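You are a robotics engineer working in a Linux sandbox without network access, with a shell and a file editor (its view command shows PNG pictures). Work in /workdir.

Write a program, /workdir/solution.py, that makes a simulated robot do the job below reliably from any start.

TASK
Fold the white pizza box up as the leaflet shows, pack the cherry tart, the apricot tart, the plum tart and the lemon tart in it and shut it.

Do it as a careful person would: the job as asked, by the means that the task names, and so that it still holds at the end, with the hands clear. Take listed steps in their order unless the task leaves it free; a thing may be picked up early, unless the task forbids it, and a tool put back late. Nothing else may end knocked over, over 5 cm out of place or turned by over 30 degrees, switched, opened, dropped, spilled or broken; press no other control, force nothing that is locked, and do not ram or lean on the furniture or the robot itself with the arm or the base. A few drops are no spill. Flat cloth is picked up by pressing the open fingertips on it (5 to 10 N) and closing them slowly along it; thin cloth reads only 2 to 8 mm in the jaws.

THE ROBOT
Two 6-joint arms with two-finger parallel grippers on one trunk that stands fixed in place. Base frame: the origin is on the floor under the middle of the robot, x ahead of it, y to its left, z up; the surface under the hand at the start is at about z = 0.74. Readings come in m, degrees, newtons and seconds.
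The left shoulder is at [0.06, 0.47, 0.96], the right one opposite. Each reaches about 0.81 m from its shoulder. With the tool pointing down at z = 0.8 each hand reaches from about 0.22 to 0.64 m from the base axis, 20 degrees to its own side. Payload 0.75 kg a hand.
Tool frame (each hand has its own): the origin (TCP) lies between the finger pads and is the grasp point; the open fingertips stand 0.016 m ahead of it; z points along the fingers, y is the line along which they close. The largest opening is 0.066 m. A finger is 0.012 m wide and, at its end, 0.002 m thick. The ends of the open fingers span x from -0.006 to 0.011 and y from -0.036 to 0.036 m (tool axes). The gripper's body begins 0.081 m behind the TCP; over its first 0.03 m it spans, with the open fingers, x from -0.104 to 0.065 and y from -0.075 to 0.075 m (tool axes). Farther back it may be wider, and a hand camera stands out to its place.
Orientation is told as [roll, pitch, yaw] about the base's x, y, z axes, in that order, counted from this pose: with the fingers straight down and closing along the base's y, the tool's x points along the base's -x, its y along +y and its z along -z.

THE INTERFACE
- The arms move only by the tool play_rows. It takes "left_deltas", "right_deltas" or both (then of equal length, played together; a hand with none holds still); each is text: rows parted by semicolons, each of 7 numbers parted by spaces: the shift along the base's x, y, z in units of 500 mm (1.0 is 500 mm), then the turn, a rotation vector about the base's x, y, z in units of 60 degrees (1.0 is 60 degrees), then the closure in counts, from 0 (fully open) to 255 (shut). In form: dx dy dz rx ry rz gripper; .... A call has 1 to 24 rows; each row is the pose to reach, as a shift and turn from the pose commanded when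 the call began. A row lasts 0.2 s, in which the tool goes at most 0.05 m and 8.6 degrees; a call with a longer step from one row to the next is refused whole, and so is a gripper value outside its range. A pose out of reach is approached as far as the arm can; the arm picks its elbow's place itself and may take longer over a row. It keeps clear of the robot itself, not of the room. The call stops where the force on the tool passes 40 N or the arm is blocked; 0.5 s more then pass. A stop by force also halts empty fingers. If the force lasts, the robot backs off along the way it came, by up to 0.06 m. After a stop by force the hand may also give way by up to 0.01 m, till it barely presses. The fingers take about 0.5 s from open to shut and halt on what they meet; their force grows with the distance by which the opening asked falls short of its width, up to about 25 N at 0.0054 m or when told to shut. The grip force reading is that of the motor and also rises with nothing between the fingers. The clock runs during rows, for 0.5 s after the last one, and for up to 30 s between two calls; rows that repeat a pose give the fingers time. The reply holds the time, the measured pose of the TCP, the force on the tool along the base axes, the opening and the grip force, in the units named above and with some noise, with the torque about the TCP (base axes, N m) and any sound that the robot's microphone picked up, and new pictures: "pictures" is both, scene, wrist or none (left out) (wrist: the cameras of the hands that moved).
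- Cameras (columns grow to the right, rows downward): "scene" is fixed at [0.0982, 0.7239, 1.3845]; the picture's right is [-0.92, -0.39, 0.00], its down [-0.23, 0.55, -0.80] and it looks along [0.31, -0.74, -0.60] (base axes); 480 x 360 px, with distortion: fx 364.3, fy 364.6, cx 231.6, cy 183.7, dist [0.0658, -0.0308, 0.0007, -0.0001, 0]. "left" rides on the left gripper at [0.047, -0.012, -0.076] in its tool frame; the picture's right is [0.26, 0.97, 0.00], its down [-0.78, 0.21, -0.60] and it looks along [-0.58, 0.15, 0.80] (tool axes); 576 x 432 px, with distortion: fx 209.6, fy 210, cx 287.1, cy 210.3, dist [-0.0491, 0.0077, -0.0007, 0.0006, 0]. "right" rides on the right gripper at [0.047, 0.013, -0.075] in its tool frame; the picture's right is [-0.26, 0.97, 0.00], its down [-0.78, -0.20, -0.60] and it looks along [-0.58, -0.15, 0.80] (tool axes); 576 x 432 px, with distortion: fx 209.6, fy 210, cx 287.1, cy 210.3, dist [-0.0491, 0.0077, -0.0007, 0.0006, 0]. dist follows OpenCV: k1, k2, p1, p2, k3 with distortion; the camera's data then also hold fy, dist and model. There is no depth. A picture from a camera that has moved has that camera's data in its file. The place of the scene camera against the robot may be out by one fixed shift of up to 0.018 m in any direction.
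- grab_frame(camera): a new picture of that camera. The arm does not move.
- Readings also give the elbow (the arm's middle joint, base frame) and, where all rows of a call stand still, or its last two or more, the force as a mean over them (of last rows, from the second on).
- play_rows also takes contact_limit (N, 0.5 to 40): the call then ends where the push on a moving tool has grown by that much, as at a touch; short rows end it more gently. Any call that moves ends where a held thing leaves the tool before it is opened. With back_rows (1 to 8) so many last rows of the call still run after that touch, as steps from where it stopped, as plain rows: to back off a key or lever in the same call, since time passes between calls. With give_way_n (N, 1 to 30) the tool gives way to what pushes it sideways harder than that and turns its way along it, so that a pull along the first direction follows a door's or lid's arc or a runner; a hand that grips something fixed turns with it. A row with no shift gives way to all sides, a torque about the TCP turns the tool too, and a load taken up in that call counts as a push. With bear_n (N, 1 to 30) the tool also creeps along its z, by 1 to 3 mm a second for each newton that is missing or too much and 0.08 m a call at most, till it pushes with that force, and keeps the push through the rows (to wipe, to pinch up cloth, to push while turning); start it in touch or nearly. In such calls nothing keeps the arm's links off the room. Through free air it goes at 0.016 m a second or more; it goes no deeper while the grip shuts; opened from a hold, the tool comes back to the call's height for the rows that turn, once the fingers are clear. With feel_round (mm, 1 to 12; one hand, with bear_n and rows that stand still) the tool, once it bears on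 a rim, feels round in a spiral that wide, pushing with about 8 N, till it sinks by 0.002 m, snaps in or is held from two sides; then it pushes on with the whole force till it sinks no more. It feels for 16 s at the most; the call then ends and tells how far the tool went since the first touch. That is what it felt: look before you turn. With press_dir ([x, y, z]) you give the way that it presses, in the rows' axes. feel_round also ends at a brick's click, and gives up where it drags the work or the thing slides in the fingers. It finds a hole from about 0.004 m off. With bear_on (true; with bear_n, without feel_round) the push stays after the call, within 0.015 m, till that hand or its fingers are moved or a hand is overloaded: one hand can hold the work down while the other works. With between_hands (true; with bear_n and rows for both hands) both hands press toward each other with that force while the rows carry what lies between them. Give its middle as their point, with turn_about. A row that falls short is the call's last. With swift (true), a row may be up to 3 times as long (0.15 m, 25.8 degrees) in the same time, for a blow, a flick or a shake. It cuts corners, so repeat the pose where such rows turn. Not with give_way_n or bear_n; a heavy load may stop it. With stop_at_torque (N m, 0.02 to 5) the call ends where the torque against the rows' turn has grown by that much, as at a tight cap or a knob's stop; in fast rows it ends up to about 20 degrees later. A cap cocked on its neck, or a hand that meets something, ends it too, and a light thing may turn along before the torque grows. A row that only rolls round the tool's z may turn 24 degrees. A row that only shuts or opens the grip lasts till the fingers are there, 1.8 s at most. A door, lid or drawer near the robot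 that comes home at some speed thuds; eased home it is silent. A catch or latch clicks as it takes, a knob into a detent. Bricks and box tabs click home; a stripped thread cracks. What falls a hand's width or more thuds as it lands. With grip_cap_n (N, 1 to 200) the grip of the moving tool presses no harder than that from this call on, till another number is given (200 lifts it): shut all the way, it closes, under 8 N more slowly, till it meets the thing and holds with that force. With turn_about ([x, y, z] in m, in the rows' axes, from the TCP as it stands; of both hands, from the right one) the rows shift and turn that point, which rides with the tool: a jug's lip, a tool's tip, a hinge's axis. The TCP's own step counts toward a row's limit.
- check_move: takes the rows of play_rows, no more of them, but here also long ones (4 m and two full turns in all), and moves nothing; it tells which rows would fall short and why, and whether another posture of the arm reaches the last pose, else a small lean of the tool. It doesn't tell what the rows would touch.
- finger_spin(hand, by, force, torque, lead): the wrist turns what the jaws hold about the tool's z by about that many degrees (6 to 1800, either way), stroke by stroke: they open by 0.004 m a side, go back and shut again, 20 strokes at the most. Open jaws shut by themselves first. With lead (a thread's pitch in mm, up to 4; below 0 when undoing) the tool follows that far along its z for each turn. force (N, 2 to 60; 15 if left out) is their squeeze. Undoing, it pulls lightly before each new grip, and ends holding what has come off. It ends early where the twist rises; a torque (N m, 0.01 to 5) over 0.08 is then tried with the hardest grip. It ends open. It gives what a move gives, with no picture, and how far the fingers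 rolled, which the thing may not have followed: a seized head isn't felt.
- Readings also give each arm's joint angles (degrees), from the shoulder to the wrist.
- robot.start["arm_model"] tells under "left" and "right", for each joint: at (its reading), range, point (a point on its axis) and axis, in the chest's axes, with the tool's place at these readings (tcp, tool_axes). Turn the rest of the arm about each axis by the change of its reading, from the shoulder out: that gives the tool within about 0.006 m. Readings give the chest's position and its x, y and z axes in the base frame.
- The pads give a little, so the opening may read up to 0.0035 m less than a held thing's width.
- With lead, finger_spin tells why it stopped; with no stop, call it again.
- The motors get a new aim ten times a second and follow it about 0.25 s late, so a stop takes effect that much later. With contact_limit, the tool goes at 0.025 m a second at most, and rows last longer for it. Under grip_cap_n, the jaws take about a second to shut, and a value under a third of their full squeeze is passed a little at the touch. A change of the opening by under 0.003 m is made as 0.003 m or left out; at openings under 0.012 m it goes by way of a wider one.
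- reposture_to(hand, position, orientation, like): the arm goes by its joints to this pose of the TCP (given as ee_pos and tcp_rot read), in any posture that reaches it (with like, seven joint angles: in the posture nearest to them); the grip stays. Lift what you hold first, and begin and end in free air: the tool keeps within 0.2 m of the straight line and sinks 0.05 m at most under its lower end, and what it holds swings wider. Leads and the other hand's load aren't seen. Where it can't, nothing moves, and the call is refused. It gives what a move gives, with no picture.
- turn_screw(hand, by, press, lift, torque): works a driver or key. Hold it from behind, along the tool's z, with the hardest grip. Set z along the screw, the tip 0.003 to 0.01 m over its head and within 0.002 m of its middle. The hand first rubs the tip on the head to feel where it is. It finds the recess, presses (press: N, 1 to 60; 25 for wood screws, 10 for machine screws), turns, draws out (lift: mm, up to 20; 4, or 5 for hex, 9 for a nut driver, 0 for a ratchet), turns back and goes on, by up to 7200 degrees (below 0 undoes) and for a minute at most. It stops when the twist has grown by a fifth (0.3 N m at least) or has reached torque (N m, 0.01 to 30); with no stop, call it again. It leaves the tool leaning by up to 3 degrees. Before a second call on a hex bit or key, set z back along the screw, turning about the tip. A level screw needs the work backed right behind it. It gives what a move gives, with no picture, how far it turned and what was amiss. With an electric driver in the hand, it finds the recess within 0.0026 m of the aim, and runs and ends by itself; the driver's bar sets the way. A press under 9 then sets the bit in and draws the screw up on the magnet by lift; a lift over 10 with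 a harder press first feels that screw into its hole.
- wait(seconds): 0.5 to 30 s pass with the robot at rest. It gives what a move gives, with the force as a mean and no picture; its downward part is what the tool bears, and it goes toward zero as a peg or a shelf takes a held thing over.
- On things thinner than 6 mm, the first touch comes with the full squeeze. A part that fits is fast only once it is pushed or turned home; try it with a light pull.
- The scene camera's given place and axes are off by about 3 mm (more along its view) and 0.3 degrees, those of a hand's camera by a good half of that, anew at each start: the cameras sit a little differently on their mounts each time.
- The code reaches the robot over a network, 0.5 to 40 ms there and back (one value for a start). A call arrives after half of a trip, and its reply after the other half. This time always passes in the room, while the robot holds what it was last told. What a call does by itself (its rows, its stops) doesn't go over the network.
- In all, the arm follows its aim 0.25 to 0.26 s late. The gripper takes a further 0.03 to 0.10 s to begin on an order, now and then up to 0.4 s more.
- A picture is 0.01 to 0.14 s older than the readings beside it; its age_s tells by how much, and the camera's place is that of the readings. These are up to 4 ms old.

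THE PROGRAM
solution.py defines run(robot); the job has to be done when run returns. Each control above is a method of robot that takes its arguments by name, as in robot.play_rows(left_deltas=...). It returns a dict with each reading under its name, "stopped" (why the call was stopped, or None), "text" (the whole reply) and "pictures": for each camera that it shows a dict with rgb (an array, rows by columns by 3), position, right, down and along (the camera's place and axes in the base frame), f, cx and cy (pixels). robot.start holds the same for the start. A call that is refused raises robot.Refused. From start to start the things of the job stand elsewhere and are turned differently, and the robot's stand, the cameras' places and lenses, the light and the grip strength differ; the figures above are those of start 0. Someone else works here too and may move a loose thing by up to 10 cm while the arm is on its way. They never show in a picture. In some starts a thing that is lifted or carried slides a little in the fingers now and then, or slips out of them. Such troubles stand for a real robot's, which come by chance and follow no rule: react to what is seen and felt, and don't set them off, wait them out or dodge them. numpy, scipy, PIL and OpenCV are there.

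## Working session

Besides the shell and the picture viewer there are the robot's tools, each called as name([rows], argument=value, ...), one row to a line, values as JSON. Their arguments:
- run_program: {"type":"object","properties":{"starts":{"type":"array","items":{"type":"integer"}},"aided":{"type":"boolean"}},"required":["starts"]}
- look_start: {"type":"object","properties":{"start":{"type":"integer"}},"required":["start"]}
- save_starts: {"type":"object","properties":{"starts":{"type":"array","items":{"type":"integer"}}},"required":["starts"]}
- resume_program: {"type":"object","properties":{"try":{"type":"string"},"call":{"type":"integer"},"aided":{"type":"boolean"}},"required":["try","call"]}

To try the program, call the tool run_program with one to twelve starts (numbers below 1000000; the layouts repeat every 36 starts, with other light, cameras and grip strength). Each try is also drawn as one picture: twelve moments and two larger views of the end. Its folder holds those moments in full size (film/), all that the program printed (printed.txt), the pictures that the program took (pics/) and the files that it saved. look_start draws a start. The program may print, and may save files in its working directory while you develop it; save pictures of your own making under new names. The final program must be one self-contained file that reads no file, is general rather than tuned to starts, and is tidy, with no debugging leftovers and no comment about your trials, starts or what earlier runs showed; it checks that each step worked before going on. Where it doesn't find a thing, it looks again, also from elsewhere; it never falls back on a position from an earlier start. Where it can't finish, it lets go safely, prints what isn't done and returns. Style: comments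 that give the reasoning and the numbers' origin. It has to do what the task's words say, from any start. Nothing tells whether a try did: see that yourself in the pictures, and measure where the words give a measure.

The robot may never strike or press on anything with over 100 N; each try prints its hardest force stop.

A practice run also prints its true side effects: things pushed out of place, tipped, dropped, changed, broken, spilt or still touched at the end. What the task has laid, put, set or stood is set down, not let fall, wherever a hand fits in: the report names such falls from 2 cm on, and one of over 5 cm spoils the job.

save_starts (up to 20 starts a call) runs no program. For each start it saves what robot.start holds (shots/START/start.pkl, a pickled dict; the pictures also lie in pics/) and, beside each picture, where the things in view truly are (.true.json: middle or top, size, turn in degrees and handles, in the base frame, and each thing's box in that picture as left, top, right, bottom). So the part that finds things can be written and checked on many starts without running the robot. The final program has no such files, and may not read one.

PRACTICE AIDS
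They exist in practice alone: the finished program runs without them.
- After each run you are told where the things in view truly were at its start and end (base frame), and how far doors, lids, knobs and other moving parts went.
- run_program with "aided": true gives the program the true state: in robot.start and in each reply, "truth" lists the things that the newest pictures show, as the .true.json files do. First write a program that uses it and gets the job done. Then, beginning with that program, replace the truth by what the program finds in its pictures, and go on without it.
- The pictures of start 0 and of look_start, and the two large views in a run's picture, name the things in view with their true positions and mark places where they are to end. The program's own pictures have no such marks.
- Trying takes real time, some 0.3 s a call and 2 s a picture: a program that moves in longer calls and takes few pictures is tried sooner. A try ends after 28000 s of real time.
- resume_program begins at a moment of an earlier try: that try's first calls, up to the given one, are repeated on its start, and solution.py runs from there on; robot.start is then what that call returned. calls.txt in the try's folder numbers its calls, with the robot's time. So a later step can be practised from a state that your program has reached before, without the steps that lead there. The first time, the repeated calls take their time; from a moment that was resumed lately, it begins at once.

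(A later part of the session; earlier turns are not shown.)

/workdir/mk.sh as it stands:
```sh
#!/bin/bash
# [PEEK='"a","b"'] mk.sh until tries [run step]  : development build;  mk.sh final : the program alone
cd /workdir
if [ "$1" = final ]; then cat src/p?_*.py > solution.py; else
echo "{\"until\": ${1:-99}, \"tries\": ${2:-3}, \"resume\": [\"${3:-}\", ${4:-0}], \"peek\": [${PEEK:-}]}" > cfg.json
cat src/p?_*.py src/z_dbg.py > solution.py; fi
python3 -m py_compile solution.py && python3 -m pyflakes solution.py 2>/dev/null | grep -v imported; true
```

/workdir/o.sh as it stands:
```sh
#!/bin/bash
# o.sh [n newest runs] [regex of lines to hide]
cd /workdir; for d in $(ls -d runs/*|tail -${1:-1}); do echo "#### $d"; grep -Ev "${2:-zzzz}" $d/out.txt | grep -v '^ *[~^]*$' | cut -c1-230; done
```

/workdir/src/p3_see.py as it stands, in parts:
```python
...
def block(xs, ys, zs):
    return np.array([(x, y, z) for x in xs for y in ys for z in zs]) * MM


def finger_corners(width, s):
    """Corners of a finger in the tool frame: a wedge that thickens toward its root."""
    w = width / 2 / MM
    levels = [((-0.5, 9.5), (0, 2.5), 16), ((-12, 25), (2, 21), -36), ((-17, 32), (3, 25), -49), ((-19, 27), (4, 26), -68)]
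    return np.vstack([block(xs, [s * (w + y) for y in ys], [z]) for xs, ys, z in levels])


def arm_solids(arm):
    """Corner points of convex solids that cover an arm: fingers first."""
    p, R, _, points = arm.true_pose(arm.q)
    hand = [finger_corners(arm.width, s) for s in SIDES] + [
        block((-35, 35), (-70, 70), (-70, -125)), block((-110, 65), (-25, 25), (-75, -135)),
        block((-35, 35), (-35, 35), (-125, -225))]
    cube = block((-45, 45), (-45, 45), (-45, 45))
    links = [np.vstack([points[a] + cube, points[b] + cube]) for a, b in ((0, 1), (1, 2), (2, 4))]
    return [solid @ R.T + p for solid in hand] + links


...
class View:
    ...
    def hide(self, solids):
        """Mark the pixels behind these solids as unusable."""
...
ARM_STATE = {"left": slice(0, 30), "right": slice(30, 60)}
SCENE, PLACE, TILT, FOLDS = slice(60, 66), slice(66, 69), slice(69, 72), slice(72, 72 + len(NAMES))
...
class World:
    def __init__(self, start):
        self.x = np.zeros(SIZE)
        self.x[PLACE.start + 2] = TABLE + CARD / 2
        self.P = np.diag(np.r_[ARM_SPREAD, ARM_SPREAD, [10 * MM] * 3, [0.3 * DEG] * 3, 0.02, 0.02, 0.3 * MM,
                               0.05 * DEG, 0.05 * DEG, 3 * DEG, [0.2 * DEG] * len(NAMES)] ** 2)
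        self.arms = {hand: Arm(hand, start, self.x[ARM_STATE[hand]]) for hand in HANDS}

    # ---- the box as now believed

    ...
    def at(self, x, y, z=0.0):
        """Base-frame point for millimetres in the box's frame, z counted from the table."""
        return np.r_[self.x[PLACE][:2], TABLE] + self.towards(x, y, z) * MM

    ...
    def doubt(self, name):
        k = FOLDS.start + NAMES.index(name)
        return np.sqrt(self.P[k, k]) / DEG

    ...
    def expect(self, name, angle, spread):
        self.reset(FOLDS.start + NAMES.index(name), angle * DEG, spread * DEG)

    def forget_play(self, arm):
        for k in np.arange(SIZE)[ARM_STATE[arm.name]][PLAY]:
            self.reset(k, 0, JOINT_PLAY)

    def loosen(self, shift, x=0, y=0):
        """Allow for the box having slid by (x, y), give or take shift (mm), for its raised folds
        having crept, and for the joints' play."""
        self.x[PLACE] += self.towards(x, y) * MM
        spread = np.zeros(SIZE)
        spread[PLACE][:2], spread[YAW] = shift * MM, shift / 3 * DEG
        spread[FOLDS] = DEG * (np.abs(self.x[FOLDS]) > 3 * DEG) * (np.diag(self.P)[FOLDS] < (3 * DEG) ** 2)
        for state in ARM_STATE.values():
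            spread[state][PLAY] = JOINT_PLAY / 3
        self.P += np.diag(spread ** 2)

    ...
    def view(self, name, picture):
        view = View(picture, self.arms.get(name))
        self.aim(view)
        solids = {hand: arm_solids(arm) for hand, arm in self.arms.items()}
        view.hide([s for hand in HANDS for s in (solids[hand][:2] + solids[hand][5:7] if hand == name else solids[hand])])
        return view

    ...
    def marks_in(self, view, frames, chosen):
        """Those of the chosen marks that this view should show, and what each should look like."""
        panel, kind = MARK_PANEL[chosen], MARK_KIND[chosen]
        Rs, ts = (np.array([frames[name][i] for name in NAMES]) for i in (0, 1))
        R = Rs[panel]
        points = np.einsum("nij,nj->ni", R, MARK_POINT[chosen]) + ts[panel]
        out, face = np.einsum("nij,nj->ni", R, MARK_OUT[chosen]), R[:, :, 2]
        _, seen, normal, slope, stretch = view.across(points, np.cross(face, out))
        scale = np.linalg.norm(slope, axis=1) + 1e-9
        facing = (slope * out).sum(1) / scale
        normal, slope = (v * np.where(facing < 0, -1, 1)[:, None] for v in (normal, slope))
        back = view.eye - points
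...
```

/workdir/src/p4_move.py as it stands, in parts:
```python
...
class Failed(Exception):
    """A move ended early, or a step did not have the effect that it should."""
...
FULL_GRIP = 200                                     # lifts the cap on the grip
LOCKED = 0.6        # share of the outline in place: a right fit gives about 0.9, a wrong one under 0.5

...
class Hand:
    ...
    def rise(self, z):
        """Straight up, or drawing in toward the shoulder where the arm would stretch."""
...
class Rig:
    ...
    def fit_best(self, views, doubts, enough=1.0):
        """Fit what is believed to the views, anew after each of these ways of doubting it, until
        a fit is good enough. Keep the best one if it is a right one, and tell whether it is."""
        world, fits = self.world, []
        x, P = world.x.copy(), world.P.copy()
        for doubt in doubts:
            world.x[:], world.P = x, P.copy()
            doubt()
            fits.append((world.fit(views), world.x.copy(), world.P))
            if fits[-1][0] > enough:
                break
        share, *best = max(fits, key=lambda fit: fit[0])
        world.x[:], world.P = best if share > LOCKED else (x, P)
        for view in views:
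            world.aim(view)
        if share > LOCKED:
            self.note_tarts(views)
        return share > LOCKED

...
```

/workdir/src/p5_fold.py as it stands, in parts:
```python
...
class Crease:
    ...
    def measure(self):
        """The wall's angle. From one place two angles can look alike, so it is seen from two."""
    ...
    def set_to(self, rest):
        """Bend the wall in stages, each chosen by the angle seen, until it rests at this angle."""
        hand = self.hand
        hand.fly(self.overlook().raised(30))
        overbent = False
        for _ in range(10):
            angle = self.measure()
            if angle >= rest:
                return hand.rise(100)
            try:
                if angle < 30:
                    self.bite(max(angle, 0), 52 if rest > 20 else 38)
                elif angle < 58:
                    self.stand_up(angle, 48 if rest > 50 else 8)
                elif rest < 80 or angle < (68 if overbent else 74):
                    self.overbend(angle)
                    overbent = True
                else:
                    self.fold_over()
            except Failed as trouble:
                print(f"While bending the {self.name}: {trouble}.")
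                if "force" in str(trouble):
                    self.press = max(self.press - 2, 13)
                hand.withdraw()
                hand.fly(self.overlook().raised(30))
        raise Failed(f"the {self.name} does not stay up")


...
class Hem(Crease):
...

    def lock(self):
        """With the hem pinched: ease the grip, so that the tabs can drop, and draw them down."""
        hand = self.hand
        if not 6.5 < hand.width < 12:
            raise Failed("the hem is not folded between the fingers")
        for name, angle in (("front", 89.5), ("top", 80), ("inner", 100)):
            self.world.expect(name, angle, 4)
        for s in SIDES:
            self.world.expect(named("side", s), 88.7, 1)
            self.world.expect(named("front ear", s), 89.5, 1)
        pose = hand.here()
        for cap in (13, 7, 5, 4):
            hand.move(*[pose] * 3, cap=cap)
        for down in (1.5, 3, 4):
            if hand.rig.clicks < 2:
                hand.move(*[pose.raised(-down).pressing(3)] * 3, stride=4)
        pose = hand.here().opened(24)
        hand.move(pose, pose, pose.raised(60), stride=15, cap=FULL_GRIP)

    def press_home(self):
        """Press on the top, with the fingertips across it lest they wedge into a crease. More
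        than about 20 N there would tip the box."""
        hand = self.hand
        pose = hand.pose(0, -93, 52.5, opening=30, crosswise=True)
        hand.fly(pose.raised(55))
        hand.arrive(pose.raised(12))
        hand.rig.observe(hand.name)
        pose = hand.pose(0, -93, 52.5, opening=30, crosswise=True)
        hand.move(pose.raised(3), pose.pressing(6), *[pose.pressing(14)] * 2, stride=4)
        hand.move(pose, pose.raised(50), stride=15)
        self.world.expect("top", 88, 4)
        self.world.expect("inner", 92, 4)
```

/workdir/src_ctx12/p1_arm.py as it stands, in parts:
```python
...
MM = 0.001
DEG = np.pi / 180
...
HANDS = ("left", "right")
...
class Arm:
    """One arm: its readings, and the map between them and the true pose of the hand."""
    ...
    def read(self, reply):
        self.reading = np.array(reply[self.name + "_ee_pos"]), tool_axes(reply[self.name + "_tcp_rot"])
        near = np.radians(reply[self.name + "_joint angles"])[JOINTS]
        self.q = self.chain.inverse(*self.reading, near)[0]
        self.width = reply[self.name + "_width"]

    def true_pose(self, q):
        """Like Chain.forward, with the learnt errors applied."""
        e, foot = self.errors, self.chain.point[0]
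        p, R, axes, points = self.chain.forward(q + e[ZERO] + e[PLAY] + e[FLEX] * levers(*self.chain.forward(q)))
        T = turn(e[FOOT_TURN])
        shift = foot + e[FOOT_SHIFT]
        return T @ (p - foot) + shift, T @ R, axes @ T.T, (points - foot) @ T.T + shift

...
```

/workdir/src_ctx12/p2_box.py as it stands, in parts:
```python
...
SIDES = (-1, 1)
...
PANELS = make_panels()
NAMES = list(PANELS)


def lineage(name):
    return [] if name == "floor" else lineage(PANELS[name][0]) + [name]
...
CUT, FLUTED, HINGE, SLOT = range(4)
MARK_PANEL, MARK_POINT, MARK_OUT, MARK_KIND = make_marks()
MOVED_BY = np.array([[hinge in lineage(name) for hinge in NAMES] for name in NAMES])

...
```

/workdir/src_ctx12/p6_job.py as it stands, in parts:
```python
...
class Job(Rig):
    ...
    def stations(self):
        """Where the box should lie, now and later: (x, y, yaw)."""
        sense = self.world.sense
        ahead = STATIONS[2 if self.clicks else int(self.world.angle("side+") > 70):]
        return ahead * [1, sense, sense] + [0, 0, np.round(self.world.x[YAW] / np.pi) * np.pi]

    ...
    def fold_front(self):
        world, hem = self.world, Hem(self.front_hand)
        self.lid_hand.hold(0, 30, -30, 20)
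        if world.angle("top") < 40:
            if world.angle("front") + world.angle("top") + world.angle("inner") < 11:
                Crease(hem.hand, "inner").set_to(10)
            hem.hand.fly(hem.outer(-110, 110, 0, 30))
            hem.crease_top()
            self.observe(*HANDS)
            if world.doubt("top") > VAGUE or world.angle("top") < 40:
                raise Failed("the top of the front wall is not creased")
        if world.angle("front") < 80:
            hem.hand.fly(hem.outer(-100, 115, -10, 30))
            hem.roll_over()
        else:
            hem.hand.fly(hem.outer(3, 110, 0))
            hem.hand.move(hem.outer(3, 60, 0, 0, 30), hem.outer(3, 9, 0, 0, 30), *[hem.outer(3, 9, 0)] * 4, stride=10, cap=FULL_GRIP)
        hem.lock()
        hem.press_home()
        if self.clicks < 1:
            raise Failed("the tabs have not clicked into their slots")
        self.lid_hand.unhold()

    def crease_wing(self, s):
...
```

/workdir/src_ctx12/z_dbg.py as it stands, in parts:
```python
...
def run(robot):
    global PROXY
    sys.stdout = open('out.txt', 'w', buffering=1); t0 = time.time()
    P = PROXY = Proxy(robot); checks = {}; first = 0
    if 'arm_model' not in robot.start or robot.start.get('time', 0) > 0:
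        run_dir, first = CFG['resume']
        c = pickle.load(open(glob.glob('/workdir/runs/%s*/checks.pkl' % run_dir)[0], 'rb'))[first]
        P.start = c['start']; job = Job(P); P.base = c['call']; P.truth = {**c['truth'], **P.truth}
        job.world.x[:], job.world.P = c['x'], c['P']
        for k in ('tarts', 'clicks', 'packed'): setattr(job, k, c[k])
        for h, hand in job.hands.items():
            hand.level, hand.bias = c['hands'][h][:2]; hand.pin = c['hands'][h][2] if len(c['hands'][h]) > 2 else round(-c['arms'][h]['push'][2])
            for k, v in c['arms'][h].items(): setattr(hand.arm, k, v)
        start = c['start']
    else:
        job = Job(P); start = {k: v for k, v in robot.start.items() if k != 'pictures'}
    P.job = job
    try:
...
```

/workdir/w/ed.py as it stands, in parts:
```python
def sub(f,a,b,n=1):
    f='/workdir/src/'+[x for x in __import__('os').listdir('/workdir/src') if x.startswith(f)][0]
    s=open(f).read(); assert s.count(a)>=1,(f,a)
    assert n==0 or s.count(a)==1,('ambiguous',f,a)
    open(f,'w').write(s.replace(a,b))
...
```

```bash
cd /workdir && ./o.sh | cut -c1-170
```

```text
#### runs/101_start7
== STEP 0 finding the blank call 0 t0 real 0 level 0.0 0.0
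0    srl q0.43 box 469 -164 6.9 err 3.0 -172.0 -177.1 play 0.08
0    srl q1.00 box 461 10 183.9 err -4.6 1.5 -0.1 play 0.06
== STEP 1 learning how the arms stand call 0 t0 real 2 level 0.0 0.0
7   calibrate/observe slr q1.00 box 462 10 183.8 err -3.9 2.0 -0.2 play 0.10
10   calibrate/observe rl q1.00 box 463 9 183.8 err -3.1 1.4 -0.2 play 0.09
   tips right True [ 0.1  0.5 -0.2] -> [2.2 2.3 0.8]
   tips left True [-0.4 -0.1 -0.1] -> [-1.2 -0.1  0.3]
== STEP 2 placing the blank call 10 t10 real 10 level 0.0 0.0
73   centre/observe lr q1.00 box 462 10 183.7 err -3.6 1.6 -0.3 play 0.05
80   centre/observe slr q1.00 box 404 44 186.3 err -6.2 2.3 0.3 play 0.09
85   centre/observe lr q1.00 box 405 44 186.2 err -5.2 1.9 0.2 play 0.05
92   centre/observe slr q1.00 box 392 49 186.2 err -5.6 2.3 0.2 play 0.07
== STEP 3 raising the sides call 92 t125 real 81 level 0.0 0.0
98   measure/observe ll q0.99 box 393 49 186.2 err -4.6 1.7 0.2 play 0.22
113   measure/observe ll q0.98 box 391 48 186.9 err -4.2 1.7 -0.1 side+=19.1~1(20.1) play 0.23
128   measure/observe ll q0.98 box 391 46 187.1 err -4.4 0.8 0.1 side+=37.5~1(37.6) play 0.24
140   measure/observe ll q0.98 box 389 45 187.0 err -4.1 1.3 -0.0 side+=68.7~0(68.5) play 0.28
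150   measure/observe ll q0.99 box 392 45 186.8 err -3.6 0.8 -0.2 side+=76.7~0(76.6) play 0.33
== STEP 4 raising the sides call 151 t234 real 152 level 0.6 0.0
156   centre/observe lr q1.00 box 392 44 186.8 err -4.4 0.5 -0.2 play 0.08
163   centre/observe slr q1.00 box 399 45 186.3 err -5.1 1.1 0.3 play 0.06
169   measure/observe ll q0.99 box 400 46 186.1 err -4.2 2.4 0.1 play 0.19
184   measure/observe ll q0.99 box 401 46 186.4 err -4.9 2.7 0.4 side-=22.5~1(22.9) play 0.26
199   measure/observe ll q0.99 box 404 44 186.3 err -4.3 2.7 0.3 side-=39.1~1(39.3) play 0.33
211   measure/observe ll q0.99 box 405 43 186.8 err -3.8 2.5 -0.2 side-=67.9~0(68.4) play 0.28
221   measure/observe ll q0.97 box 404 43 186.8 err -3.5 3.5 -0.2 side-=76.2~0(76.8) play 0.33
== STEP 5 folding the back ears in call 222 t357 real 237 level 0.4 0.0
230   fold_ears/observe lr q1.00 box 403 41 187.1 err -5.3 4.2 0.1 play 0.22
234   swing_ear/observe r q1.00 box 402 41 187.4 err -6.8 4.2 0.4 be-=75.8~1(74.3) play 0.21
238   swing_ear/observe r q1.00 box 403 43 187.2 err -4.8 5.7 0.2 be+=74.8~0(74.6) play 0.22
== STEP 6 folding the front ears in call 239 t386 real 260 level 0.4 0.0
248   fold_ears/observe lr q0.99 box 403 40 186.9 err -6.1 1.9 -0.1 play 0.21
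252   swing_ear/observe l q0.93 box 405 41 187.3 err -4.3 3.5 0.3 fe-=78.7~1(78.5) play 0.17
256   swing_ear/observe l q0.98 box 405 41 187.1 err -4.1 3.0 0.1 fe+=77.3~0(76.8) play 0.19
== STEP 7 folding and locking the front wall call 257 t418 real 284 level 0.4 0.0
262   measure/observe ll q0.99 box 405 39 187.1 err -4.5 0.9 0.1 play 0.19
277   measure/observe ll q0.98 box 404 38 186.8 err -5.2 1.4 -0.2 inner=9.8~1(13.2) play 0.29
292   measure/observe ll q0.99 box 405 38 187.1 err -4.4 1.1 0.1 inner=20.2~1(23.0) play 0.29
297   crease_top/observe l q0.95 box 405 38 187.1 err -3.7 1.0 0.1 play 0.20
310   fold_front/observe lr q1.00 box 404 39 186.7 err -6.0 3.0 -0.3 front=22.1~0(22.4) top=56.7~3(54.3) inner=15.7~3(18.1) play 0.13
324 STOPPED ['fold_front', 'roll_over'] stopped in row 4 (left hand): the held thing left the tool; the commanded pose is now the measured one
329 STOPPED ['fold_front', 'roll_over'] stopped in row 4 (left hand): the held thing left the tool; the commanded pose is now the measured one
344   press_home/observe l q0.74 box 405 39 187.2 err -5.2 1.7 0.2 front=88.3~0(89.6) top=80.1~4(76.0) inner=100.0~4(102.9) play 0.13
344   press_home/observe l q0.74 box 405 39 187.3 err -4.9 1.9 0.3 front=88.3~0(89.6) top=80.1~4(76.0) inner=100.0~4(102.9) play 0.14
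344   press_home/observe l q0.74 box 405 38 187.2 err -5.4 0.9 0.2 front=88.2~0(89.6) top=80.1~4(76.0) inner=100.0~4(102.9) play 0.16
344   press_home/observe l q0.74 box 406 40 187.4 err -4.5 2.7 0.4 front=88.3~0(89.6) top=80.1~4(76.0) inner=100.0~4(102.9) play 0.13
344   press_home/observe l q0.74 box 406 40 187.4 err -3.6 2.6 0.4 front=88.2~0(89.6) top=80.1~4(76.0) inner=100.0~4(102.9) play 0.16
344   press_home/observe l q0.74 box 404 38 187.2 err -6.3 1.1 0.2 front=88.3~0(89.6) top=80.1~4(76.0) inner=100.0~4(102.9) play 0.14
345 TEXT ['fold_front', 'press_home'] heard: click, click
== STEP 8 folding the lid's wings call 347 t577 real 408 level 0.8 0.0
352   centre/observe lr q0.90 box 406 39 187.1 err -4.9 2.3 0.1 top=85.6~3(84.1) inner=94.2~2(95.0) play 0.16
359   centre/observe slr q0.93 box 396 36 184.1 err -5.6 1.6 0.1 play 0.26
365   measure/observe rr q1.00 box 397 36 184.2 err -5.0 1.6 0.2 play 0.14
380   measure/observe rr q0.11 box 400 36 184.2 err 27.3 4.8 0.2 wing+=24.3~14(17.2) play 0.17
380   measure/observe rr q1.00 box 368 32 184.3 err -5.2 1.3 0.3 wing+=17.7~1(17.2) play 0.19
395   measure/observe rr q1.00 box 367 33 184.2 err -5.3 2.0 0.2 wing+=34.9~1(35.1) play 0.22
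407   measure/observe rr q0.93 box 363 33 184.4 err -4.2 1.7 0.4 wing+=68.7~0(68.7) play 0.22
417   measure/observe rr q0.96 box 367 32 184.3 err -3.5 3.0 0.3 wing+=78.0~0(78.1) play 0.20
428   measure/observe rr q0.96 box 366 35 184.2 err -3.6 3.6 0.2 wing+=88.7~0(88.4) play 0.20
== STEP 9 folding the lid's wings call 429 t716 real 511 level 0.8 -0.0
434   centre/observe lr q0.92 box 366 33 184.0 err -4.1 2.5 -0.0 play 0.11
441   centre/observe slr q0.97 box 387 36 182.3 err -4.2 2.6 0.3 top=78.7~2(84.1) inner=100.3~2(95.0) play 0.13
447   measure/observe rr q0.98 box 388 36 182.4 err -3.5 3.0 0.4 top=78.8~3(?84.1) inner=100.2~2(95.0) play 0.12
462   measure/observe rr q0.97 box 390 39 182.4 err -3.5 2.6 0.4 top=78.8~3(?84.1) inner=100.1~2(95.0) wing-=22.6~1(23.6) play 0.14
477   measure/observe rr q0.97 box 392 41 182.3 err -3.3 3.0 0.3 top=78.8~3(?84.1) inner=100.0~3(95.0) wing-=39.4~1(39.2) play 0.08
489   measure/observe rr q0.95 box 392 41 181.8 err -3.6 2.9 -0.2 top=78.7~3(?84.1) inner=99.7~3(95.0) wing-=68.8~0(68.6) play 0.08
499   measure/observe rr q1.00 box 392 40 181.4 err -3.4 3.0 0.4 top=78.7~3(?84.1) inner=99.6~3(95.0) wing-=78.0~0(78.1) play 0.09
510   measure/observe rr q0.98 box 397 44 181.8 err -4.2 3.5 0.8 top=78.7~3(?84.1) inner=99.4~3(95.0) wing-=84.5~0(84.8) play 0.16
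521   measure/observe rr q0.97 box 401 46 181.8 err -4.6 2.6 0.8 top=78.7~3(?84.1) inner=99.2~3(95.0) wing-=89.3~0(89.6) play 0.13
== STEP 10 folding the lid's flap call 522 t879 real 624 level 0.8 -0.1
527   measure/observe rr q0.99 box 403 47 181.5 err -3.0 3.5 0.5 top=78.6~3(84.1) inner=99.2~3(?95.0) play 0.18
542   measure/observe rr q0.97 box 404 50 181.8 err -1.7 5.1 -0.2 top=78.6~3(84.1) inner=99.2~3(?95.0) flap=24.3~1(24.9) play 0.19
557   measure/observe rr q0.99 box 406 51 182.2 err -1.2 4.5 0.2 top=78.6~3(84.1) inner=99.2~3(?95.0) flap=43.6~1(41.9) play 0.17
== STEP 11 setting the back ears square call 558 t944 real 667 level 0.8 -0.0
566   fold_ears/observe lr q0.93 box 406 47 182.6 err -4.4 5.1 0.6 top=78.7~2(84.1) inner=99.9~2(95.0) play 0.19
570   swing_ear/observe r q0.98 box 405 47 182.8 err -5.2 5.1 0.8 top=78.8~2(84.1) inner=99.7~2(95.0) be-=85.9~2(84.0) play 0.20
574   swing_ear/observe r q0.97 box 404 47 182.8 err -5.6 5.1 0.8 top=79.0~2(84.1) inner=99.9~2(95.0) be-=91.9~2(90.1) play 0.21
578   swing_ear/observe r q0.86 box 406 47 183.8 err -5.3 4.0 0.8 top=78.9~3(84.1) inner=99.9~2(95.0) be+=89.0~1(88.7) play 0.20
== STEP 12 raising the back wall and the lid call 578 t979 real 696 level 0.8 -0.0
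582   raise_lid/observe r q0.97 box 407 46 183.4 err -3.6 3.4 0.4 top=78.9~3(84.1) inner=99.9~2(95.0) play 0.17
587   raise_lid/observe lr q0.94 box 410 44 183.0 err -0.9 1.2 -0.0 top=78.9~3(84.1) inner=100.5~2(95.0) back=16.0~1(?17.1) play 0.20
595   raise_lid/observe sl q0.87 box 408 44 183.4 err -3.9 1.2 0.4 inner=100.5~2(95.0) back=34.7~1(?17.1) play 0.23
== STEP 13 packing the cherry tart call 597 t1019 real 728 level 0.8 -0.0
609   pack/observe ls q0.70 box 408 44 183.2 err -3.6 0.7 0.2 front=85.2~0(89.4) inner=101.0~2(95.0) play 0.16
609   pack/observe ls q0.70 box 408 44 183.2 err -3.8 0.9 0.2 front=85.2~0(89.4) inner=101.0~2(95.0) play 0.19
609   pack/observe ls q0.71 box 408 43 183.2 err -3.9 -0.1 0.2 front=85.1~0(89.4) inner=101.0~2(95.0) play 0.14
609   pack/observe ls q0.60 box 405 54 183.3 err -7.2 11.2 0.3 inner=100.8~2(95.0) play 0.43
609   pack/observe ls q0.70 box 409 44 183.3 err -2.5 0.9 0.3 front=85.2~0(89.4) inner=101.0~2(95.0) play 0.12
609   pack/observe ls q0.70 box 407 44 183.1 err -4.7 0.5 0.1 front=85.2~0(89.4) inner=101.0~2(95.0) play 0.21
== STEP 14 packing the apricot tart call 614 t1049 real 748 level 0.8 -0.0
626   pack/observe rs q0.86 box 408 46 182.8 err -3.6 3.3 -0.2 inner=100.4~2(95.0) play 0.17
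== STEP 15 packing the plum tart call 631 t1081 real 766 level 0.8 -0.0
643   pack/observe ls q0.82 box 409 43 183.2 err -3.2 0.3 0.2 front=84.8~0(89.4) inner=100.1~2(95.0) play 0.25
643   pack/observe ls q0.82 box 409 43 183.2 err -3.4 0.0 0.2 front=84.8~0(89.4) inner=100.1~2(95.0) play 0.23
643   pack/observe ls q0.82 box 409 43 183.2 err -3.4 -0.3 0.2 front=84.7~0(89.4) inner=100.1~2(95.0) play 0.22
643   pack/observe ls q0.82 box 409 44 183.2 err -3.4 0.6 0.2 front=84.8~0(89.4) inner=100.1~2(95.0) play 0.26
643   pack/observe ls q0.82 box 409 43 183.2 err -3.1 0.2 0.2 front=84.8~0(89.4) inner=100.1~2(95.0) play 0.23
643   pack/observe ls q0.82 box 408 43 183.2 err -3.6 0.0 0.2 front=84.8~0(89.4) inner=100.1~2(95.0) play 0.25
== STEP 16 packing the lemon tart call 648 t1109 real 784 level 0.8 -0.0
660   pack/observe rs q1.00 box 409 45 182.9 err -3.0 2.1 -0.1 front=84.0~1(89.4) inner=101.9~3(95.0) play 0.21
== STEP 17 shutting the lid call 665 t1138 real 803 level 0.8 -0.0
670   shut/observe sl q0.98 box 409 45 183.2 err -3.3 2.0 0.2 front=83.8~1(89.4) inner=102.0~3(95.0) play 0.11
677   shut/observe sl q0.98 box 408 45 183.3 err -3.7 1.9 0.3 front=83.8~1(?89.4) inner=101.8~3(95.0) lid=56.9~2(56.4) play 0.07
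695   shut/observe slr q0.88 box 407 42 183.6 err -4.1 2.8 0.6 front=84.3~1(89.4) top=79.0~3(84.5) inner=103.0~3(94.9) back=86.1~1(87.5) lid=91.3~1(94.2) flap=85.9~4(85.1
DONE 695 pics 147 real 838 {'front': 89, 'top': 84, 'inner': 95, 'back': 88, 'lid': 94, 'flap': 85, 'side-': 90, 'fe-': 90, 'be-': 90, 'wing-': 89, 'side+': 90, 'fe+': 90
```

View /workdir/runs/101_start7/film.png

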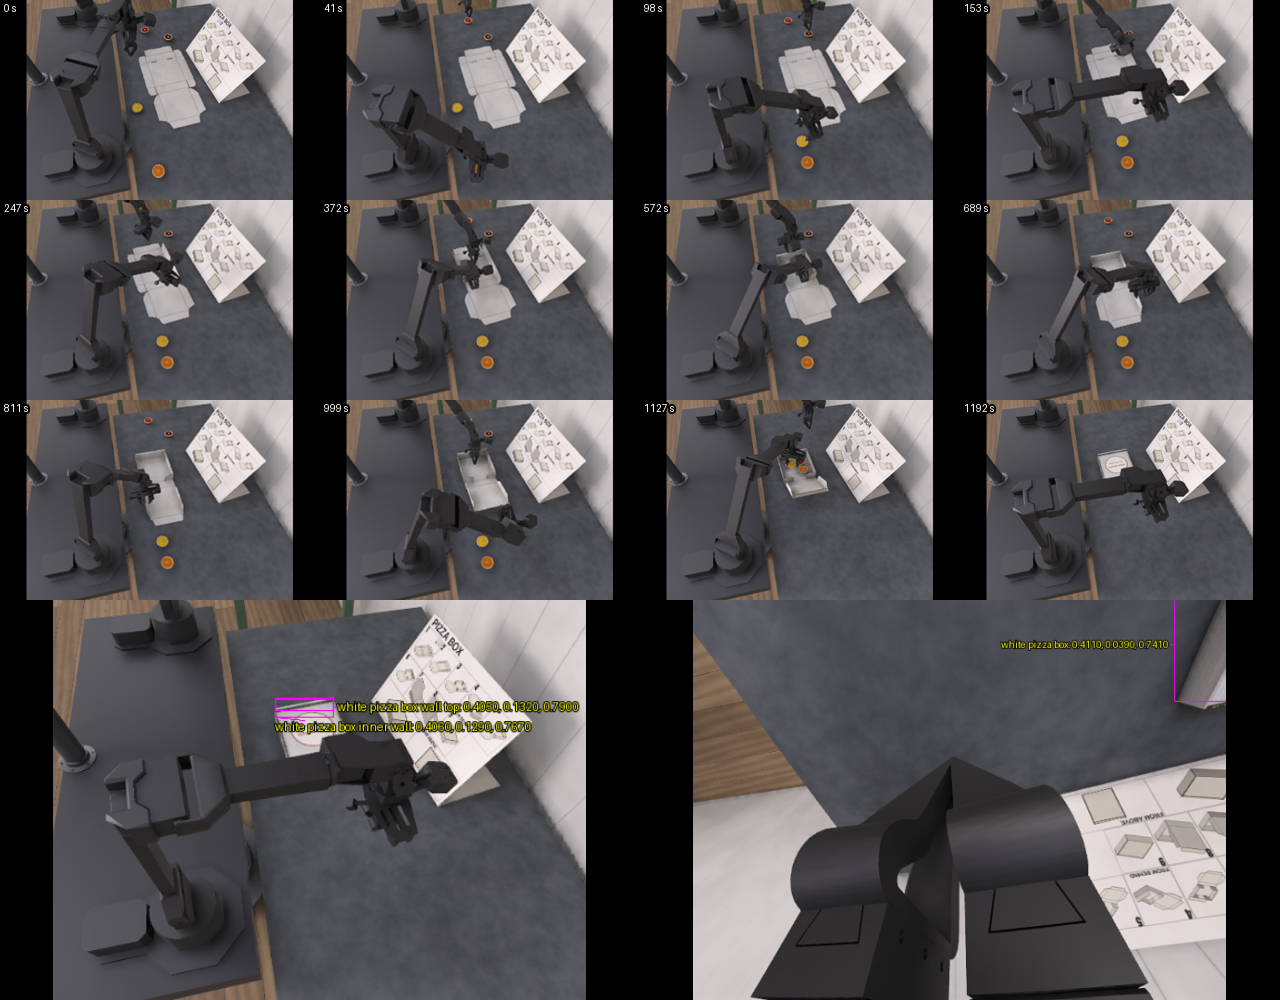

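```bash
cd /workdir && cp -r src src_ok101 && ls runs/101_start7 runs/101_start7/film | head -40; cat runs/101_start7/printed.txt | head
```

```text
runs/101_start7:
calls.txt
checks.pkl
film
film.png
log.pkl
out.txt
pics
printed.txt
solution.py

runs/101_start7/film:
00_0s.png
01_41s.png
02_98s.png
03_153s.png
04_247s.png
05_372s.png
06_572s.png
07_689s.png
08_811s.png
09_999s.png
10_1127s.png
11_1192s.png
```

```bash
cd /workdir && python3 w/miss.py 101 1.1 3 344@345 608@610 609@610 642@644 694@696 693@696 2>&1 | tail -3; cat w/tips.py | head -30; python3 w/tips.py 101 r 365-379
```

```text
exec(open('/workdir/w/lib.py').read())
# tips.py RUN hand a-b ... : fingertips in the box frame as believed
D=load(sys.argv[1]); hs=[h for h in HANDS if h[0] in sys.argv[2]]
for a in sys.argv[3:]:
    lo,_,hi=a.partition('-')
    for n in range(int(lo),int(hi or lo)+1):
        if n-D['base']>len(D['log']): break
        e=D['log'][n-D['base']-1]
        if 'left_ee_pos' not in e['rep']: continue
        W=world_at(D,n); txt=''
        for h in hs:
            if len(hs)>1 and h+'_deltas' not in e['args'] and e['args'].get('hand')!=h: continue
            arm=W.arms[h]; p,R=arm.tip_pose(); B=W.box_axes(); g=arm.tip_pose(e['state']['goal'][h])[0]
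            f=lambda v:'(%6.1f %6.1f %5.1f)'%tuple(v)
            txt+=' %s %s %s w%.1f z%s F%s miss%s L%.1f'%(h[0],f(W.local(p-R[:,1]*arm.width/2)),f(W.local(p+R[:,1]*arm.width/2)),arm.width/MM,np.round(np.degrees(np.arcsin((B.T@R[:,2])[:2]))).astype(int),np.round(B.T@e['rep'][h+'_wrist_force']).astype(int),np.round(B.T@(p-g)/MM,1),e['state']['level'][h])
        print(n,e['tag'].split('/')[-1],txt,(e['rep'].get('stopped') or '')[:30])
366 seat  r ( 130.6  261.4   8.4) (  77.7  261.6  11.4) w53.0 z[-3  0] F[ 6 -2 -2] miss[-1.7  1.5 -3.9] L0.0 
367 seat  r ( 129.3  263.0  -0.3) (  77.7  262.9   2.8) w51.7 z[-3  0] F[-8  5  9] miss[-2.4  2.9 -0.5] L0.0 
368 seat  r ( 124.2  262.4   0.7) (  85.6  262.3   2.8) w38.7 z[-3  0] F[-9  4  4] miss[-1.   2.4 -0.1] L0.0 
369 bite  r ( 124.5  262.6   0.5) (  85.8  262.5   2.5) w38.7 z[-3  0] F[10 -4 19] miss[ 0.5  2.5 -0.4] L0.0 
370 bite  r ( 124.3  262.5   0.5) (  85.8  262.4   2.5) w38.5 z[-3  0] F[-3  3 18] miss[ 0.4  2.5 -0.3] L0.0 
371 bite  r ( 123.2  262.3   9.9) (  85.9  262.2   2.8) w38.0 z[11  0] F[ 6 -1 19] miss[-0.2  2.2 -0.2] L0.0 
372 bite  r ( 121.2  262.1  16.5) (  86.4  262.1   3.4) w37.2 z[21  0] F[-2  3 20] miss[0.2 2.1 0.3] L0.0 
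373 bite  r (  90.2  261.6   3.6) (  90.2  261.6   3.6) w0.0 z[50  0] F[-2  0  6] miss[ -7.7   1.6 -13.8] L0.0 
374 withdraw  r (  91.2  261.4   4.3) (  91.2  261.4   4.3) w0.0 z[50  1] F[ 4 -4 -6] miss[ 1.  -0.2 -2.4] L0.0 
375 withdraw  r (  56.0  261.6  33.4) (  56.0  261.6  33.4) w0.0 z[50  0] F[ 2 -1 -3] miss[ 0.2  0.3 -2.2] L0.0 
376 rise  r (  57.7  261.1 112.3) (  57.7  261.1 112.3) w0.0 z[50  0] F[-1 -1 -1] miss[ 1.6 -0.4  2.3] L0.0 
377 measure  r (  35.3  259.3  80.7) ( -30.7  259.2  80.5) w66.0 z[0 0] F[ 0 -1 -2] miss[ 0.5 -0.8  0.6] L0.0 
379 measure  r ( 133.4  260.7  52.0) (  81.4  260.8  52.1) w52.0 z[0 0] F[-9  3 -2] miss[-1.5  0.7 -0.9] L0.0 
```

View /workdir/w/a.png

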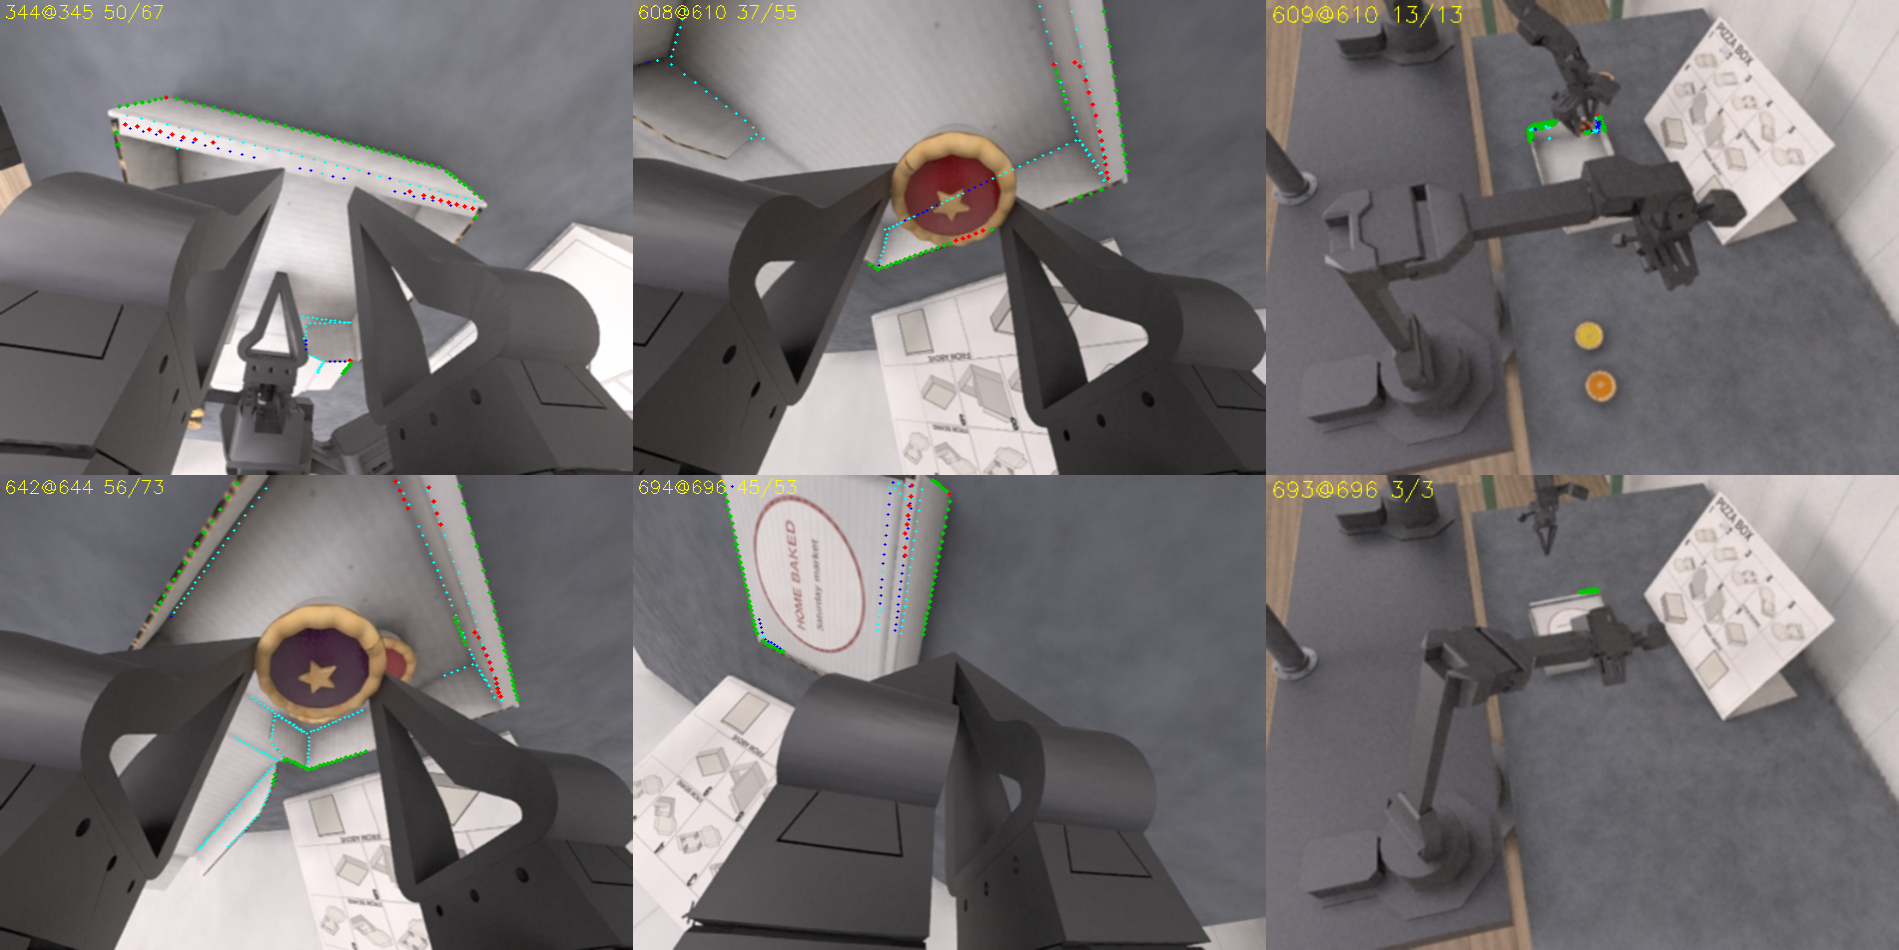

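```bash
cd /workdir && cat > w/e.py <<'E'
exec(open('w/ed.py').read())
sub('p3','''    """Corner points of convex solids that cover an arm: fingers first."""
    p, R, _, points = arm.true_pose(arm.q)
    hand = [finger_corners(arm.width, s) for s in SIDES] + [
        block((-35, 35), (-70, 70), (-70, -125)), block((-110, 65), (-25, 25), (-75, -135)),
        block((-35, 35), (-35, 35), (-125, -225))]
    cube = block((-45, 45), (-45, 45), (-45, 45))
    links = [np.vstack([points[a] + cube, points[b] + cube]) for a, b in ((0, 1), (1, 2), (2, 4))]
    return [solid @ R.T + p for solid in hand] + links
''','''    """Corner points of convex solids that cover an arm: those that its own camera may see, and the rest."""
    p, R, _, points = arm.true_pose(arm.q)
    jaws = [finger_corners(arm.width, s) for s in SIDES]
    if arm.opening == 0 and arm.width > 30 * MM:        # a tart is between them
        jaws.append(block((-22, 28), (-28, 28), (0, 22)))
    body = [block((-35, 35), (-70, 70), (-70, -125)), block((-110, 65), (-25, 25), (-75, -135)),
            block((-35, 35), (-35, 35), (-125, -225))]
    cube = block((-45, 45), (-45, 45), (-45, 45))
    links = [np.vstack([points[a] + cube, points[b] + cube]) for a, b in ((0, 1), (1, 2), (2, 4))]
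    return [solid @ R.T + p for solid in jaws] + links[:2], [solid @ R.T + p for solid in body] + links[2:]
''')
sub('p3','''        solids = {hand: arm_solids(arm) for hand, arm in self.arms.items()}
        view.hide([s for hand in HANDS for s in (solids[hand][:2] + solids[hand][5:7] if hand == name else solids[hand])])
''','''        solids = []
        for hand, arm in self.arms.items():
            ahead, behind = arm_solids(arm)
            solids += ahead if hand == name else ahead + behind
        view.hide(solids)
''')
sub('p3','''        self.arms = {hand: Arm(hand, start, self.x[ARM_STATE[hand]]) for hand in HANDS}
''','''        self.arms = {hand: Arm(hand, start, self.x[ARM_STATE[hand]]) for hand in HANDS}
        self.locked = False             # whether the front wall's tabs are in their slots
''')
sub('p3','''    def forget_play(self, arm):''','''    def lock(self):
        self.locked = True
        for name, angle in LOCKED_FOLDS.items():
            self.expect(name, angle, 0.3)

    def forget_play(self, arm):''')
sub('p3','''        spread[FOLDS] = DEG * (np.abs(self.x[FOLDS]) > 3 * DEG) * (np.diag(self.P)[FOLDS] < (3 * DEG) ** 2)
''','''        spread[FOLDS] = [DEG * (self.angle(name) > 3 and self.doubt(name) < 3 and not (self.locked and name in LOCKED_FOLDS))
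                         for name in NAMES]
''')
sub('p3','''        panel, kind = MARK_PANEL[chosen], MARK_KIND[chosen]
''','''        if self.angle("top") + self.angle("inner") > 170:
            chosen = chosen & ~MARK_IN_HEM
        panel, kind = MARK_PANEL[chosen], MARK_KIND[chosen]
''')
sub('p2','''MOVED_BY = np.array(''','''MARK_IN_HEM = (MARK_KIND == SLOT) | np.array(["front ear" in NAMES[k] for k in MARK_PANEL])
MOVED_BY = np.array(''')
sub('p2','''NAMES = list(PANELS)
''','''NAMES = list(PANELS)
# The angles at which the tabs hold these folds once they have clicked into their slots
LOCKED_FOLDS = {"front": 89.5, "top": 84, "inner": 95.5, "side-": 89, "side+": 89, "front ear-": 89.6, "front ear+": 89.6}
''')
sub('p4','LOCKED = 0.6 ','FITTING = 0.6')
sub('p4','share > LOCKED','share > FITTING',0)
sub('p5','''        self.world.expect("top", 88, 4)
        self.world.expect("inner", 92, 4)
''','')
sub('p5','''        overbent = False
        for _ in range(10):
            angle = self.measure()
            if angle >= rest:
                return hand.rise(100)
''','''        overbent, start = False, self.world.at(0, 0)
        for _ in range(10):
            angle = self.measure()
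            if angle >= rest:
                return hand.rise(100)
            if np.linalg.norm(self.world.at(0, 0) - start) > 22 * MM:
                raise Failed("the box has slid from its station")
''')
sub('p6','''            raise Failed("the tabs have not clicked into their slots")
''','''            raise Failed("the tabs have not clicked into their slots")
        world.lock()
''')
sub('p6','2 if self.clicks else','2 if self.world.locked else')
sub('z_dbg','''        start = c['start']
''','''        start = c['start']
        if job.clicks and first > 7: job.world.lock()
''')
E
cat w/ed.py; python3 w/e.py; ./mk.sh 99 4; python3 w/reg.py 101 2>&1 | tail -22 | cut -c1-110; python3 w/mock.py 50 5 2>&1 | tail -5
```

```text
def sub(f,a,b,n=1):
    f='/workdir/src/'+[x for x in __import__('os').listdir('/workdir/src') if x.startswith(f)][0]
    s=open(f).read(); assert s.count(a)>=1,(f,a)
    assert n==0 or s.count(a)==1,('ambiguous',f,a)
    open(f,'w').write(s.replace(a,b))
def between(f,a,b,new):
    f='/workdir/src/'+[x for x in __import__('os').listdir('/workdir/src') if x.startswith(f)][0]
    s=open(f).read(); i=s.index(a); j=s.index(b,i+1) if b else len(s); open(f,'w').write(s[:i]+new+s[j:])
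101 477 measure                q0.97 e  -3.1   3.3  0.3 | 0.97@0 0.97@0 | wing-=39~1(39)
101 489 measure                q0.95 e  -3.3   3.2 -0.2 | 0.95@0 0.02@32 | wing-=69~0(69)
101 499 measure                q1.00 e  -3.2   3.3  0.4 | 1.00@0 1.00@0 | wing-=78~0(78)
101 510 measure                q0.98 e  -3.9   3.8  0.8 | 0.72@31 0.05@41 | wing-=84~0(85)
101 521 measure                q0.97 e  -4.4   2.9  0.8 | 0.05@43 0.97@0 | wing-=89~0(90)
101 527 measure                q0.99 e  -3.0   3.5  0.5 | 0.99@1 0.98@3 | 
101 542 measure                q0.97 e  -1.7   5.1 -0.2 | 0.97@0 0.97@0 | flap=24~1(25)
101 557 measure                q0.99 e  -1.2   4.5  0.2 | 0.99@0 0.99@0 | flap=44~1(42)
101 566 fold_ears              q1.00 e  -3.3   4.8  0.4 | 1.00@2 1.00@2 | 
101 570 swing_ear              q1.00 e  -4.9   4.9  0.7 | 1.00@0 1.00@0 | back ear-=87~2(84)
101 574 swing_ear              q1.00 e  -5.5   4.9  0.8 | 1.00@0 1.00@0 | back ear-=93~2(90)
101 578 swing_ear              q0.92 e  -5.5   3.9  0.8 | 0.92@0 0.92@0 | back ear+=89~1(89)
101 582 raise_lid              q0.99 e  -3.5   3.4  0.4 | 0.99@1 0.78@9 | 
101 587 raise_lid              q0.99 e  -3.5   3.9  0.3 | 0.49@8 0.99@1 | back=17~1(17)
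101 595 raise_lid              q0.99 e  -3.8   3.9  0.1 | 0.49@18 0.99@0 | back=34~1(32)
101 609 pack                   q0.85 e  -3.1   1.3  0.2 | 0.61@4 0.85@2 | 
101 626 pack                   q0.86 e  -3.1   4.5 -0.3 | 0.77@5 0.45@16 | 
101 643 pack                   q0.99 e  -3.4   1.0  0.2 | 0.71@13 0.99@1 | 
101 660 pack                   q1.00 e  -3.2   2.5 -0.1 | 0.58@3 1.00@0 | 
101 670 shut                   q0.99 e  -3.2   1.7  0.2 | 0.99@0 0.55@36 | 
101 677 shut                   q1.00 e  -3.7   1.9  0.3 | 0.61@1 1.00@0 | lid=57~2(56)
101 695 shut                   q0.93 e  -4.1   2.8  0.6 | 0.51@53 0.83@14 | back=86~1(88) lid=91~1(94) flap=86
   (7, 'roll_over', 'r') [ 85.  31. 151.]
   (7, 'lock', 'r') [ 87.  52. 161.]
   (7, 'press_home', 'r') [ 85.  58. 167.]
   (7, 'unhold', 'l') [ 70.  51. 156.]
   (11, 'swing_ear', 'l') [ 68.  25. 169.]
```

run_program(starts=[5], aided=true)

```text
start 5: the program ran to its end; ended at 1334 s after 773 calls; force stops 0; side effects: none; picture: runs/102_start5/film.png
truly, at the start (base frame, m): white pizza box middle [0.338, -0.009, 0.741], turned 35.0 degrees; cherry tart middle [0.242, 0.395, 0.751], turned -3.0 degrees; white pizza box inside top [0.337, -0.008, 0.743], turned 35.0 degrees; apricot tart middle [0.34, -0.297, 0.751], turned 53.0 degrees; plum tart middle [0.381, 0.446, 0.751], turned -166.0 degrees; lemon tart middle [0.544, -0.215, 0.751], turned -90.0 degrees; white pizza box right back ear middle [0.363, 0.156, 0.741], turned to 0.0 degrees (shut 90.0, open 0.0); white pizza box right lid wing middle [0.286, 0.247, 0.741], turned to 0.0 degrees (shut 90.0, open 0.0); white pizza box back wall middle [0.268, 0.089, 0.741], turned to -0.0 degrees (shut 90.0, open 0.0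); white pizza box right side middle [0.433, 0.058, 0.741], turned to 0.0 degrees (shut 90.0, open 0.0); white pizza box lid middle [0.201, 0.183, 0.741], turned to -0.0 degrees (shut 90.0, open 0.0); white pizza box left side middle [0.244, -0.076, 0.741], turned to 0.0 degrees (shut 90.0, open 0.0); white pizza box left front ear middle [0.315, -0.176, 0.741], turned to -0.0 degrees (shut 90.0, open 0.0); white pizza box lid flap middle [0.137, 0.274, 0.741], turned to 0.0 degrees (shut 90.0, open 0.0); white pizza box front wall middle [0.408, -0.108, 0.741], turned to -0.0 degrees (shut 90.0, open 0.0); white pizza box left back ear middle [0.175, 0.022, 0.741], turned to 0.0 degrees (shut 90.0, open 0.0)
truly, at the end (base frame, m): white pizza box inside top [0.406, -0.051, 0.743], turned -1.0 degrees; white pizza box wall top middle [0.404, -0.146, 0.79], turned to 83.9 degrees (shut 90.0, open 0.0); white pizza box front wall middle [0.404, -0.149, 0.766], turned to 89.4 degrees (shut 90.0, open 0.0); white pizza box inner wall middle [0.404, -0.142, 0.767], turned to 95.4 degrees (shut 90.0, open 0.0); white pizza box lid flap middle [0.404, -0.138, 0.763], turned to 84.9 degrees (shut 90.0, open 0.0); pizza box leaflet middle [0.721, 0.174, 0.873], turned -85.0 degrees; white pizza box lid middle [0.406, -0.045, 0.786], turned to 94.6 degrees (shut 90.0, open 0.0)
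truly, parts that move: white pizza box right back ear turns from 90 (shut) to 0 (open) degrees: 0 at the start, -8 to 168.9 on the way, 89.4 at the end; white pizza box right lid wing turns from 90 (shut) to 0 (open) degrees: 0 at the start, 0 to 162.4 on the way, 88.2 at the end; white pizza box back wall turns from 90 (shut) to 0 (open) degrees: -0 at the start, -0.2 to 90.5 on the way, 87.5 at the end; white pizza box right side turns from 90 (shut) to 0 (open) degrees: 0 at the start, 0 to 140.7 on the way, 89.6 at the end; white pizza box lid turns from 90 (shut) to 0 (open) degrees: -0 at the start, -1.3 to 94.6 on the way, 94.6 at the end; white pizza box left side turns from 90 (shut) to 0 (open) degrees: 0 at the start, 0 to 141.3 on the way, 89.6 at the end; white pizza box left front ear turns from 90 (shut) to 0 (open) degrees: -0 at the start, -9.1 to 148.5 on the way, 89.6 at the end; white pizza box lid flap turns from 90 (shut) to 0 (open) degrees: 0 at the start, 0 to 108.8 on the way, 84.9 at the end
```

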